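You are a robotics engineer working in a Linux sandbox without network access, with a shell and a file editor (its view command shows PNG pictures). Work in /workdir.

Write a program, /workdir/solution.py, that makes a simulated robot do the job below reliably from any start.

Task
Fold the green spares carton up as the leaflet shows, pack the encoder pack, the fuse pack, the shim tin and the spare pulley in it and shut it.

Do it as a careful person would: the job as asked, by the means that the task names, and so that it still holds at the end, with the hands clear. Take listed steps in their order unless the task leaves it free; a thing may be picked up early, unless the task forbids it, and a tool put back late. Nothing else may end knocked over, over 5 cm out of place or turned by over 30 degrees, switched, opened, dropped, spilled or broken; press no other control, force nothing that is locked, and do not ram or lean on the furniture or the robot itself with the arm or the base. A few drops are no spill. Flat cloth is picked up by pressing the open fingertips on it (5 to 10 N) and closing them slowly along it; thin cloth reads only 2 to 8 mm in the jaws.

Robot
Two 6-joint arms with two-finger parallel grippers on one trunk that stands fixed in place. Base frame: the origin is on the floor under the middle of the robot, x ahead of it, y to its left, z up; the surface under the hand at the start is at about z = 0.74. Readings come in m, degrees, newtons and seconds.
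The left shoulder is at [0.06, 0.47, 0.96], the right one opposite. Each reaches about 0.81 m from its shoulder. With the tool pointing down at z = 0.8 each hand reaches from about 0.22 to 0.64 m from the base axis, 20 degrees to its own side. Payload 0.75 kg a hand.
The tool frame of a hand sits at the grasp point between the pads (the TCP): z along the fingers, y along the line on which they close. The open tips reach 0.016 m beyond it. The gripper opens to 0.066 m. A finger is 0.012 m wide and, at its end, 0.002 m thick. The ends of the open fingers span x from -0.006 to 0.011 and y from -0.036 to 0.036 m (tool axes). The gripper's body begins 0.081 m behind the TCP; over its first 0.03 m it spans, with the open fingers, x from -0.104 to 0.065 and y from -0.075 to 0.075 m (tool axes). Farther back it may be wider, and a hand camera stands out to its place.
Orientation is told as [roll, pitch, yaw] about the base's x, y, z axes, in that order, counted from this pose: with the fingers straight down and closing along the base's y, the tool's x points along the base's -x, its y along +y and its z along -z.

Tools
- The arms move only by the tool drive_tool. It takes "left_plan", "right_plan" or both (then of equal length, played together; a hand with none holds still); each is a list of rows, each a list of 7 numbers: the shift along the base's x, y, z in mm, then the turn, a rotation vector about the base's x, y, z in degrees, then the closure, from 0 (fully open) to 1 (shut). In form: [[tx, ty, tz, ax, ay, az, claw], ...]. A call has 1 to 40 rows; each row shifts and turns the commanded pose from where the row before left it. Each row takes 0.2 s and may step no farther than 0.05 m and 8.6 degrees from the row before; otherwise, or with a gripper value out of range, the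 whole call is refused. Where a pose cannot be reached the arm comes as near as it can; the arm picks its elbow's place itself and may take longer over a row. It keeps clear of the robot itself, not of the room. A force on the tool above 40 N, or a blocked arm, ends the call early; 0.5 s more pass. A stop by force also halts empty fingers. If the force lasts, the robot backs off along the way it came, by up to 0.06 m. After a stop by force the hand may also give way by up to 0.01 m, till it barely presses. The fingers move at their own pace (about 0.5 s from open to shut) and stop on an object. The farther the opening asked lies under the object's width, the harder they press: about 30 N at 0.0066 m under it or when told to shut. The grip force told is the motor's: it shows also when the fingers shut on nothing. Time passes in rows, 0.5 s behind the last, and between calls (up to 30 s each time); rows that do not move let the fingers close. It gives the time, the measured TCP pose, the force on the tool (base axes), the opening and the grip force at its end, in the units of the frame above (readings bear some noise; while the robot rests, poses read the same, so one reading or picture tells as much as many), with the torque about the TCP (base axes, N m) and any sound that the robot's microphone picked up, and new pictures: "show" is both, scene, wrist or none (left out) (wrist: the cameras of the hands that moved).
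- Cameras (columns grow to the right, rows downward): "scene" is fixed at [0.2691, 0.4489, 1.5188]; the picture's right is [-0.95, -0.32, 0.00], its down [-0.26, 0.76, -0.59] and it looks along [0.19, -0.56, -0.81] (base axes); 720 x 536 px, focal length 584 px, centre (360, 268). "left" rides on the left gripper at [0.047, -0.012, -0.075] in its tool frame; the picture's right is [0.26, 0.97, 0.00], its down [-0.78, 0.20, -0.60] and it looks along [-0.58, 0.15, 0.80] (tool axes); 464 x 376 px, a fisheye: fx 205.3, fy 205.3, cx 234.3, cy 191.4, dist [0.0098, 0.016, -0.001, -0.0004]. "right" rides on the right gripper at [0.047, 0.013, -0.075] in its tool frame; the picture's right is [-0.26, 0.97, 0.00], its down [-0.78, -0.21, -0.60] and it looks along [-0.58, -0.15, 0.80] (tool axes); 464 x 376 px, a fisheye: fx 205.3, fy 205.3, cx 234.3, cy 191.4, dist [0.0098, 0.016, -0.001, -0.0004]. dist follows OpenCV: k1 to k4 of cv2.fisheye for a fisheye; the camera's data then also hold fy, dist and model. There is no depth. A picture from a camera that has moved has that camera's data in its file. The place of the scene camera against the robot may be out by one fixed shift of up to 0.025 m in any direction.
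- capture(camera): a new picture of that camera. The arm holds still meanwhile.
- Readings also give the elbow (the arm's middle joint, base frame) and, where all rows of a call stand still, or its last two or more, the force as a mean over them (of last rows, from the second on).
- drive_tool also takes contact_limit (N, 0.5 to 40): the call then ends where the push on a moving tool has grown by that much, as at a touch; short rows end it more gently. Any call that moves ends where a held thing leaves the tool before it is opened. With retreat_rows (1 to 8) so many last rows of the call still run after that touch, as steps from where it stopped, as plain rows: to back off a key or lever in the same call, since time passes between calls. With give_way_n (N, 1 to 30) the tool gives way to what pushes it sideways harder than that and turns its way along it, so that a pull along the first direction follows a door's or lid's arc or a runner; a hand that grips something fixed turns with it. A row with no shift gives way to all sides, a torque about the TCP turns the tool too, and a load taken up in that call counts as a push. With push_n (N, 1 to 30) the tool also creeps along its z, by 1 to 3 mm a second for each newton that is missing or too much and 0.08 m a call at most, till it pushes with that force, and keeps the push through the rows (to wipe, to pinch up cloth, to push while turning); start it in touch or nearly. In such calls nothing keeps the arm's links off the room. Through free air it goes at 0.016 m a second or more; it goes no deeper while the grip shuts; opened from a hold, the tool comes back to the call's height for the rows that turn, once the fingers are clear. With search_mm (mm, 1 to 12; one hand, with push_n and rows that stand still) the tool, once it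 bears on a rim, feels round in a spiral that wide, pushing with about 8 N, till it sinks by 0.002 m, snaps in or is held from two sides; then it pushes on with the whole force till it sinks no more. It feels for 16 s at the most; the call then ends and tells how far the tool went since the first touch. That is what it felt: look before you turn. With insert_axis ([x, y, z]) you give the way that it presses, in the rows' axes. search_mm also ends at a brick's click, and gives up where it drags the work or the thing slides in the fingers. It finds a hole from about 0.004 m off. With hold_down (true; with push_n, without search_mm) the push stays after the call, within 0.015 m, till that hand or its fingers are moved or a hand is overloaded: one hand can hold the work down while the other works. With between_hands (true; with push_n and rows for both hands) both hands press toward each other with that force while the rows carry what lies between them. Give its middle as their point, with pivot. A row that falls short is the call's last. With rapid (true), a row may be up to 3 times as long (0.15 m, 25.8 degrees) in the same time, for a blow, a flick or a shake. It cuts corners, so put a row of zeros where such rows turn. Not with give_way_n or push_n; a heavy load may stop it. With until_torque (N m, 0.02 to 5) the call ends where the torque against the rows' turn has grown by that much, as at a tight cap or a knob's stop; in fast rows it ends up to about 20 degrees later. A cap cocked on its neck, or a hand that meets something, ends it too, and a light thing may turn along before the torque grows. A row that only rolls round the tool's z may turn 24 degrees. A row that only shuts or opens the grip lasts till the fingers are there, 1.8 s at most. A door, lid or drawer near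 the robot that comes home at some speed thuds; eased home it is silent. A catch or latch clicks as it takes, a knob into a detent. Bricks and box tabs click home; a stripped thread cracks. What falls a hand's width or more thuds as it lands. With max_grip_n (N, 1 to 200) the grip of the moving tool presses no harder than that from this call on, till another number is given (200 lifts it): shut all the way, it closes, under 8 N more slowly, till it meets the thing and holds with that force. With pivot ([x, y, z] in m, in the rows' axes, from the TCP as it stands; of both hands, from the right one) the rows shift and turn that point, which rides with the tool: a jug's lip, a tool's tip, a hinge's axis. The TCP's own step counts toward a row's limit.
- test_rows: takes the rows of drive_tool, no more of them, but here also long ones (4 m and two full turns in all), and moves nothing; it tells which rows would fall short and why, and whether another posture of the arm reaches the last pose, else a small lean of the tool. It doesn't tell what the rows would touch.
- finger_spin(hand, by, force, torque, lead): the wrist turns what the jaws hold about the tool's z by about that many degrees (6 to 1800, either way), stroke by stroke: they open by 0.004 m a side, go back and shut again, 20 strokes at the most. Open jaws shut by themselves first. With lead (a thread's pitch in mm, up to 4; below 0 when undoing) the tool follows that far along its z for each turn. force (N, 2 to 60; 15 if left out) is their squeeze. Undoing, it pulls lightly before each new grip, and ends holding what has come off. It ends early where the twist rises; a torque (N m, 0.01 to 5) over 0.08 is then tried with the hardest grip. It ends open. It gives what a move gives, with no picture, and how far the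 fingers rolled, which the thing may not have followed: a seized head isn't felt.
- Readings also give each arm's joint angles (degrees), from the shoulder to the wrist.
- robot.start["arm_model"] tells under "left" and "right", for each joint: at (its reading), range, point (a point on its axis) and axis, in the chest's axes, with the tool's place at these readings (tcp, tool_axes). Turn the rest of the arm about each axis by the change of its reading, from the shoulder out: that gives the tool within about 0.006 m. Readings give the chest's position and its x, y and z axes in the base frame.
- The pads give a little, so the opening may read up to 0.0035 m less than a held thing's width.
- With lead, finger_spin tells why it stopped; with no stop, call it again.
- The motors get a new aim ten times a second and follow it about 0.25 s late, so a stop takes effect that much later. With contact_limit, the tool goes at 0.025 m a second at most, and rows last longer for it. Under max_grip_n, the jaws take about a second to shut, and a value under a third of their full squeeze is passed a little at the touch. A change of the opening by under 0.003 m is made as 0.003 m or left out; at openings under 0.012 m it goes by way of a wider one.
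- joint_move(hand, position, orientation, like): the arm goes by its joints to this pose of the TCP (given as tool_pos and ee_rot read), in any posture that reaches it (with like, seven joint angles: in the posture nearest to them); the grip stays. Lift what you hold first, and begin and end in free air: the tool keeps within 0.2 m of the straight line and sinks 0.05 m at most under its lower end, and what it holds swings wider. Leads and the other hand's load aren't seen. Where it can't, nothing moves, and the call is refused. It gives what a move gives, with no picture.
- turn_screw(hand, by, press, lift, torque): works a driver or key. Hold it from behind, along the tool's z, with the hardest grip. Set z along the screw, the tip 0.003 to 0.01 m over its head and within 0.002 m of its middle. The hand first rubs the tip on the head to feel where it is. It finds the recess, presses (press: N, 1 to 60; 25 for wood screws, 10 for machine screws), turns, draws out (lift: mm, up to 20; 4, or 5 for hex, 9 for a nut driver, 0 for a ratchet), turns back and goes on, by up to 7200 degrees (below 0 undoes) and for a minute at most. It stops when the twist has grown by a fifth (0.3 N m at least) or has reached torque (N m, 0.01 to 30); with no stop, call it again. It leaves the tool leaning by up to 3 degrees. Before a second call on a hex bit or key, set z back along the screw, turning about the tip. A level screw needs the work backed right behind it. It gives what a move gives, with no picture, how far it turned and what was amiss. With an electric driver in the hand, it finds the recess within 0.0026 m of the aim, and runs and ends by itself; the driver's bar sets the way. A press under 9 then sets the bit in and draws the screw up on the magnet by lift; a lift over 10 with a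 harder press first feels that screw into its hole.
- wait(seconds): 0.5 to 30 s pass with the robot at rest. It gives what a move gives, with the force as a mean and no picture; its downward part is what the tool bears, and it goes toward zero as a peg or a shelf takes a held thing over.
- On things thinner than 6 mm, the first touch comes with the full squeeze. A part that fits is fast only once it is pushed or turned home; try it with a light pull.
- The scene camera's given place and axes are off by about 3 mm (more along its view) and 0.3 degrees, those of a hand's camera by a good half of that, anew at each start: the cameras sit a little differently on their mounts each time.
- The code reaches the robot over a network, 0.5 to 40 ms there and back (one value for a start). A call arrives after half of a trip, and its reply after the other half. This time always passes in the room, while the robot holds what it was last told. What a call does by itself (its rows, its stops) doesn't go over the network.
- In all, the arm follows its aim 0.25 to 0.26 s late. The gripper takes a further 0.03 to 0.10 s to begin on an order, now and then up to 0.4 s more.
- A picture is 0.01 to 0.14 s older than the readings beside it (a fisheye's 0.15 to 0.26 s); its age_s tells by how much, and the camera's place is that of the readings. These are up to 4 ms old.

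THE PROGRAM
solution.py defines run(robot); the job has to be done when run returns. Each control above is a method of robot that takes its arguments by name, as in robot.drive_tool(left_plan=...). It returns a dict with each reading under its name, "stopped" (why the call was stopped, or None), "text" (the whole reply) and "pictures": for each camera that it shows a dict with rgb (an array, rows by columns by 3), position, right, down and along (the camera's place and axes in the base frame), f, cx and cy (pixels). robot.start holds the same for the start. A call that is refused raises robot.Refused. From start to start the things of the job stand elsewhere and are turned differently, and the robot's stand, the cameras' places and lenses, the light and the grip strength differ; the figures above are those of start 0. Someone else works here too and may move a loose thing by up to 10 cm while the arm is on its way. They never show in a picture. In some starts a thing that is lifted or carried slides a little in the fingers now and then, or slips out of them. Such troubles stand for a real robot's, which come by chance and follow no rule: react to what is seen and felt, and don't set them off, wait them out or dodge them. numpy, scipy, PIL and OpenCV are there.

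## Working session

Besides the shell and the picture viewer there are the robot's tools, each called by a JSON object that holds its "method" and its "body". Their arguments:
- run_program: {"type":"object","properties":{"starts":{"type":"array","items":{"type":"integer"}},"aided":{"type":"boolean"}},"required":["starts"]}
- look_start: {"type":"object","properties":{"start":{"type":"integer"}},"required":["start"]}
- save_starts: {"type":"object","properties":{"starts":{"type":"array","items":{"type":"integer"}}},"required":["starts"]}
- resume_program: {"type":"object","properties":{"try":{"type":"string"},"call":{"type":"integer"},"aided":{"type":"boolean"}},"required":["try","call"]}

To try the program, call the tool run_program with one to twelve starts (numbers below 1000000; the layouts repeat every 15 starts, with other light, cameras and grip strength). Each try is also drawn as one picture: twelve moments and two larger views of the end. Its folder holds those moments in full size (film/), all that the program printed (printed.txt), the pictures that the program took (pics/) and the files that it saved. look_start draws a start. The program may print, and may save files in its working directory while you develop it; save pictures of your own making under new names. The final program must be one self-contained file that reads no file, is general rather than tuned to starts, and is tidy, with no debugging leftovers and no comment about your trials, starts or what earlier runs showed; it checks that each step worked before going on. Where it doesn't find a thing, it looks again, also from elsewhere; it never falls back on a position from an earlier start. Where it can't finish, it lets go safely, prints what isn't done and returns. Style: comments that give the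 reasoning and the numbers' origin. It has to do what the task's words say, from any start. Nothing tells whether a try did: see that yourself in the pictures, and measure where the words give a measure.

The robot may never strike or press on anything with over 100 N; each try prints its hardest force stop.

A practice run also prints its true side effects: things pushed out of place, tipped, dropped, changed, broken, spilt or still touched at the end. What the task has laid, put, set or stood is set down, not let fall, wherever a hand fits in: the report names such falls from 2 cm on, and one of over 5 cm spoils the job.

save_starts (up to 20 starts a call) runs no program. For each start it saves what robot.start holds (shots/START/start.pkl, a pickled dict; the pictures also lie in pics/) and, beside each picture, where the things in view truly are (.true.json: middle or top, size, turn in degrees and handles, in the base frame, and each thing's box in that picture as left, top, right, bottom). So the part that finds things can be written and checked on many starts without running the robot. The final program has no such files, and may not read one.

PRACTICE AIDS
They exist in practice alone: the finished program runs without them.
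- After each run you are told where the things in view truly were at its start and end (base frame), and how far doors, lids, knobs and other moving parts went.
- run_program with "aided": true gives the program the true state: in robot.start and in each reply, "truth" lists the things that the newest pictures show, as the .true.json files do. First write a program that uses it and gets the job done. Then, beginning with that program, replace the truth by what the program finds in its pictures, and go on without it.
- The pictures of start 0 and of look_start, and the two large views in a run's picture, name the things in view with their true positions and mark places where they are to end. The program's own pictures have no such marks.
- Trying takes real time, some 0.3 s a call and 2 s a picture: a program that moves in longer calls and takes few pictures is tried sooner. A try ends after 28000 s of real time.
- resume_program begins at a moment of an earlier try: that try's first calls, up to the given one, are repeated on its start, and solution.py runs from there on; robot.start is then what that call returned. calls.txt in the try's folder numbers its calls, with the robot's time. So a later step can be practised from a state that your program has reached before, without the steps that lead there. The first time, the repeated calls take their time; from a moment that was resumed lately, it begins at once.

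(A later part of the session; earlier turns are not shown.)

View /tmp/m.png

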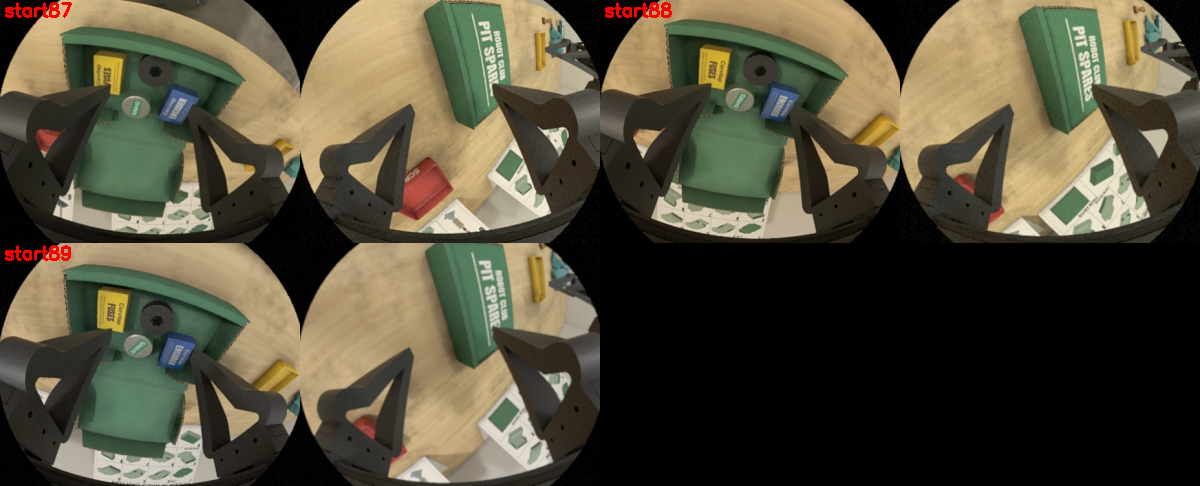

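View /workdir/runs/121_start89/film.png

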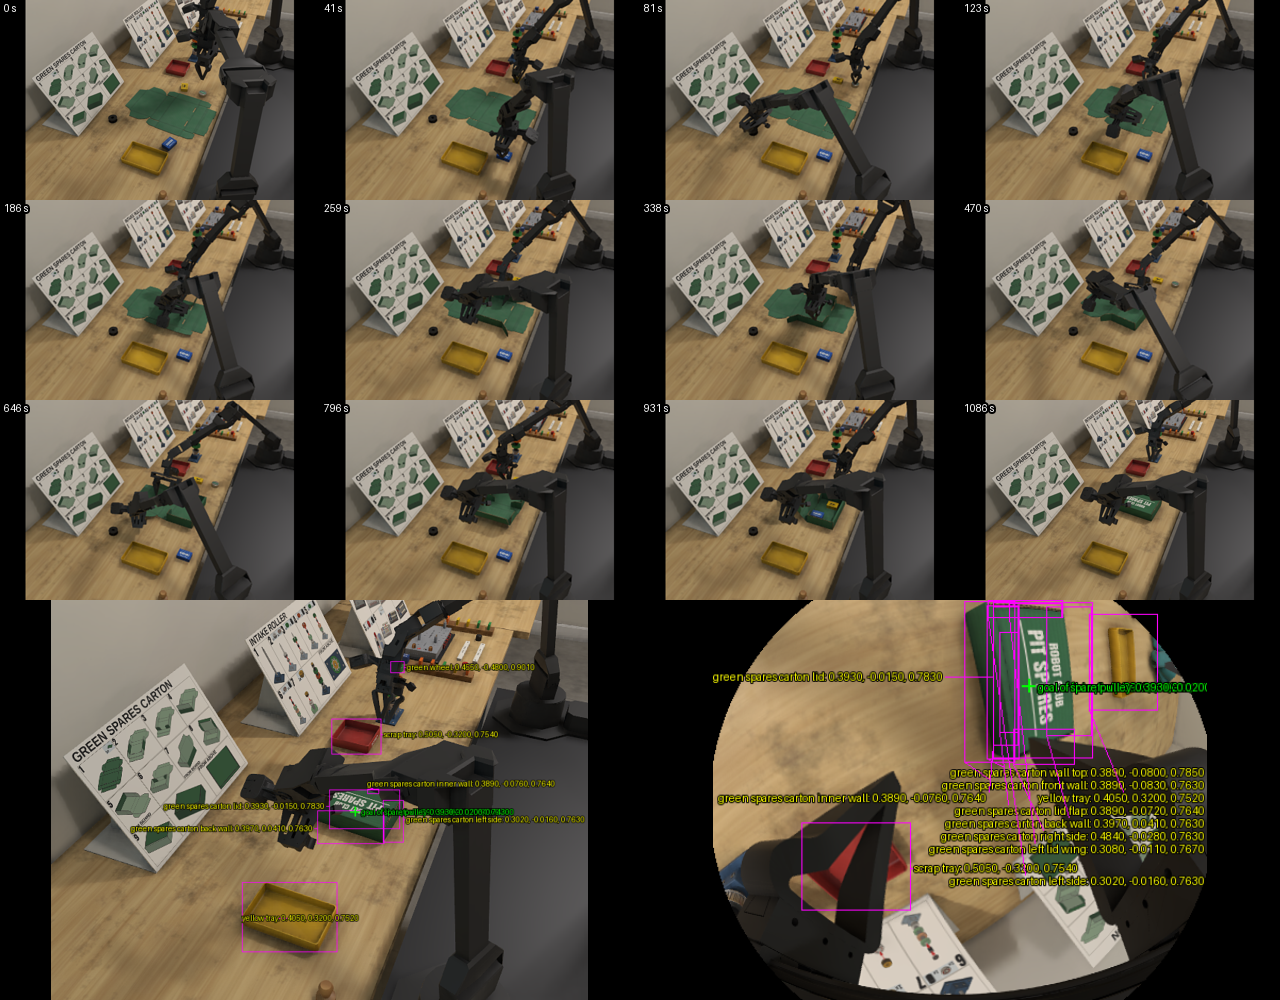

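```bash
cd /workdir && python3 -m py_compile solution.py && echo compiled && grep -nE '^(import|from) ' solution.py; echo "--- file access / aids:"; grep -nE 'open\(|imread|imwrite|np\.load|np\.save|pickle|truth|\.json' solution.py; echo "--- run:"; grep -n '^def run' solution.py
```

```text
compiled
15:from collections import namedtuple
16:from contextlib import suppress
17:from functools import partial
18:from itertools import product, takewhile
20:import cv2
21:import numpy as np
22:from scipy.spatial.transform import Rotation
--- file access / aids:
--- run:
2246:def run(robot):
```

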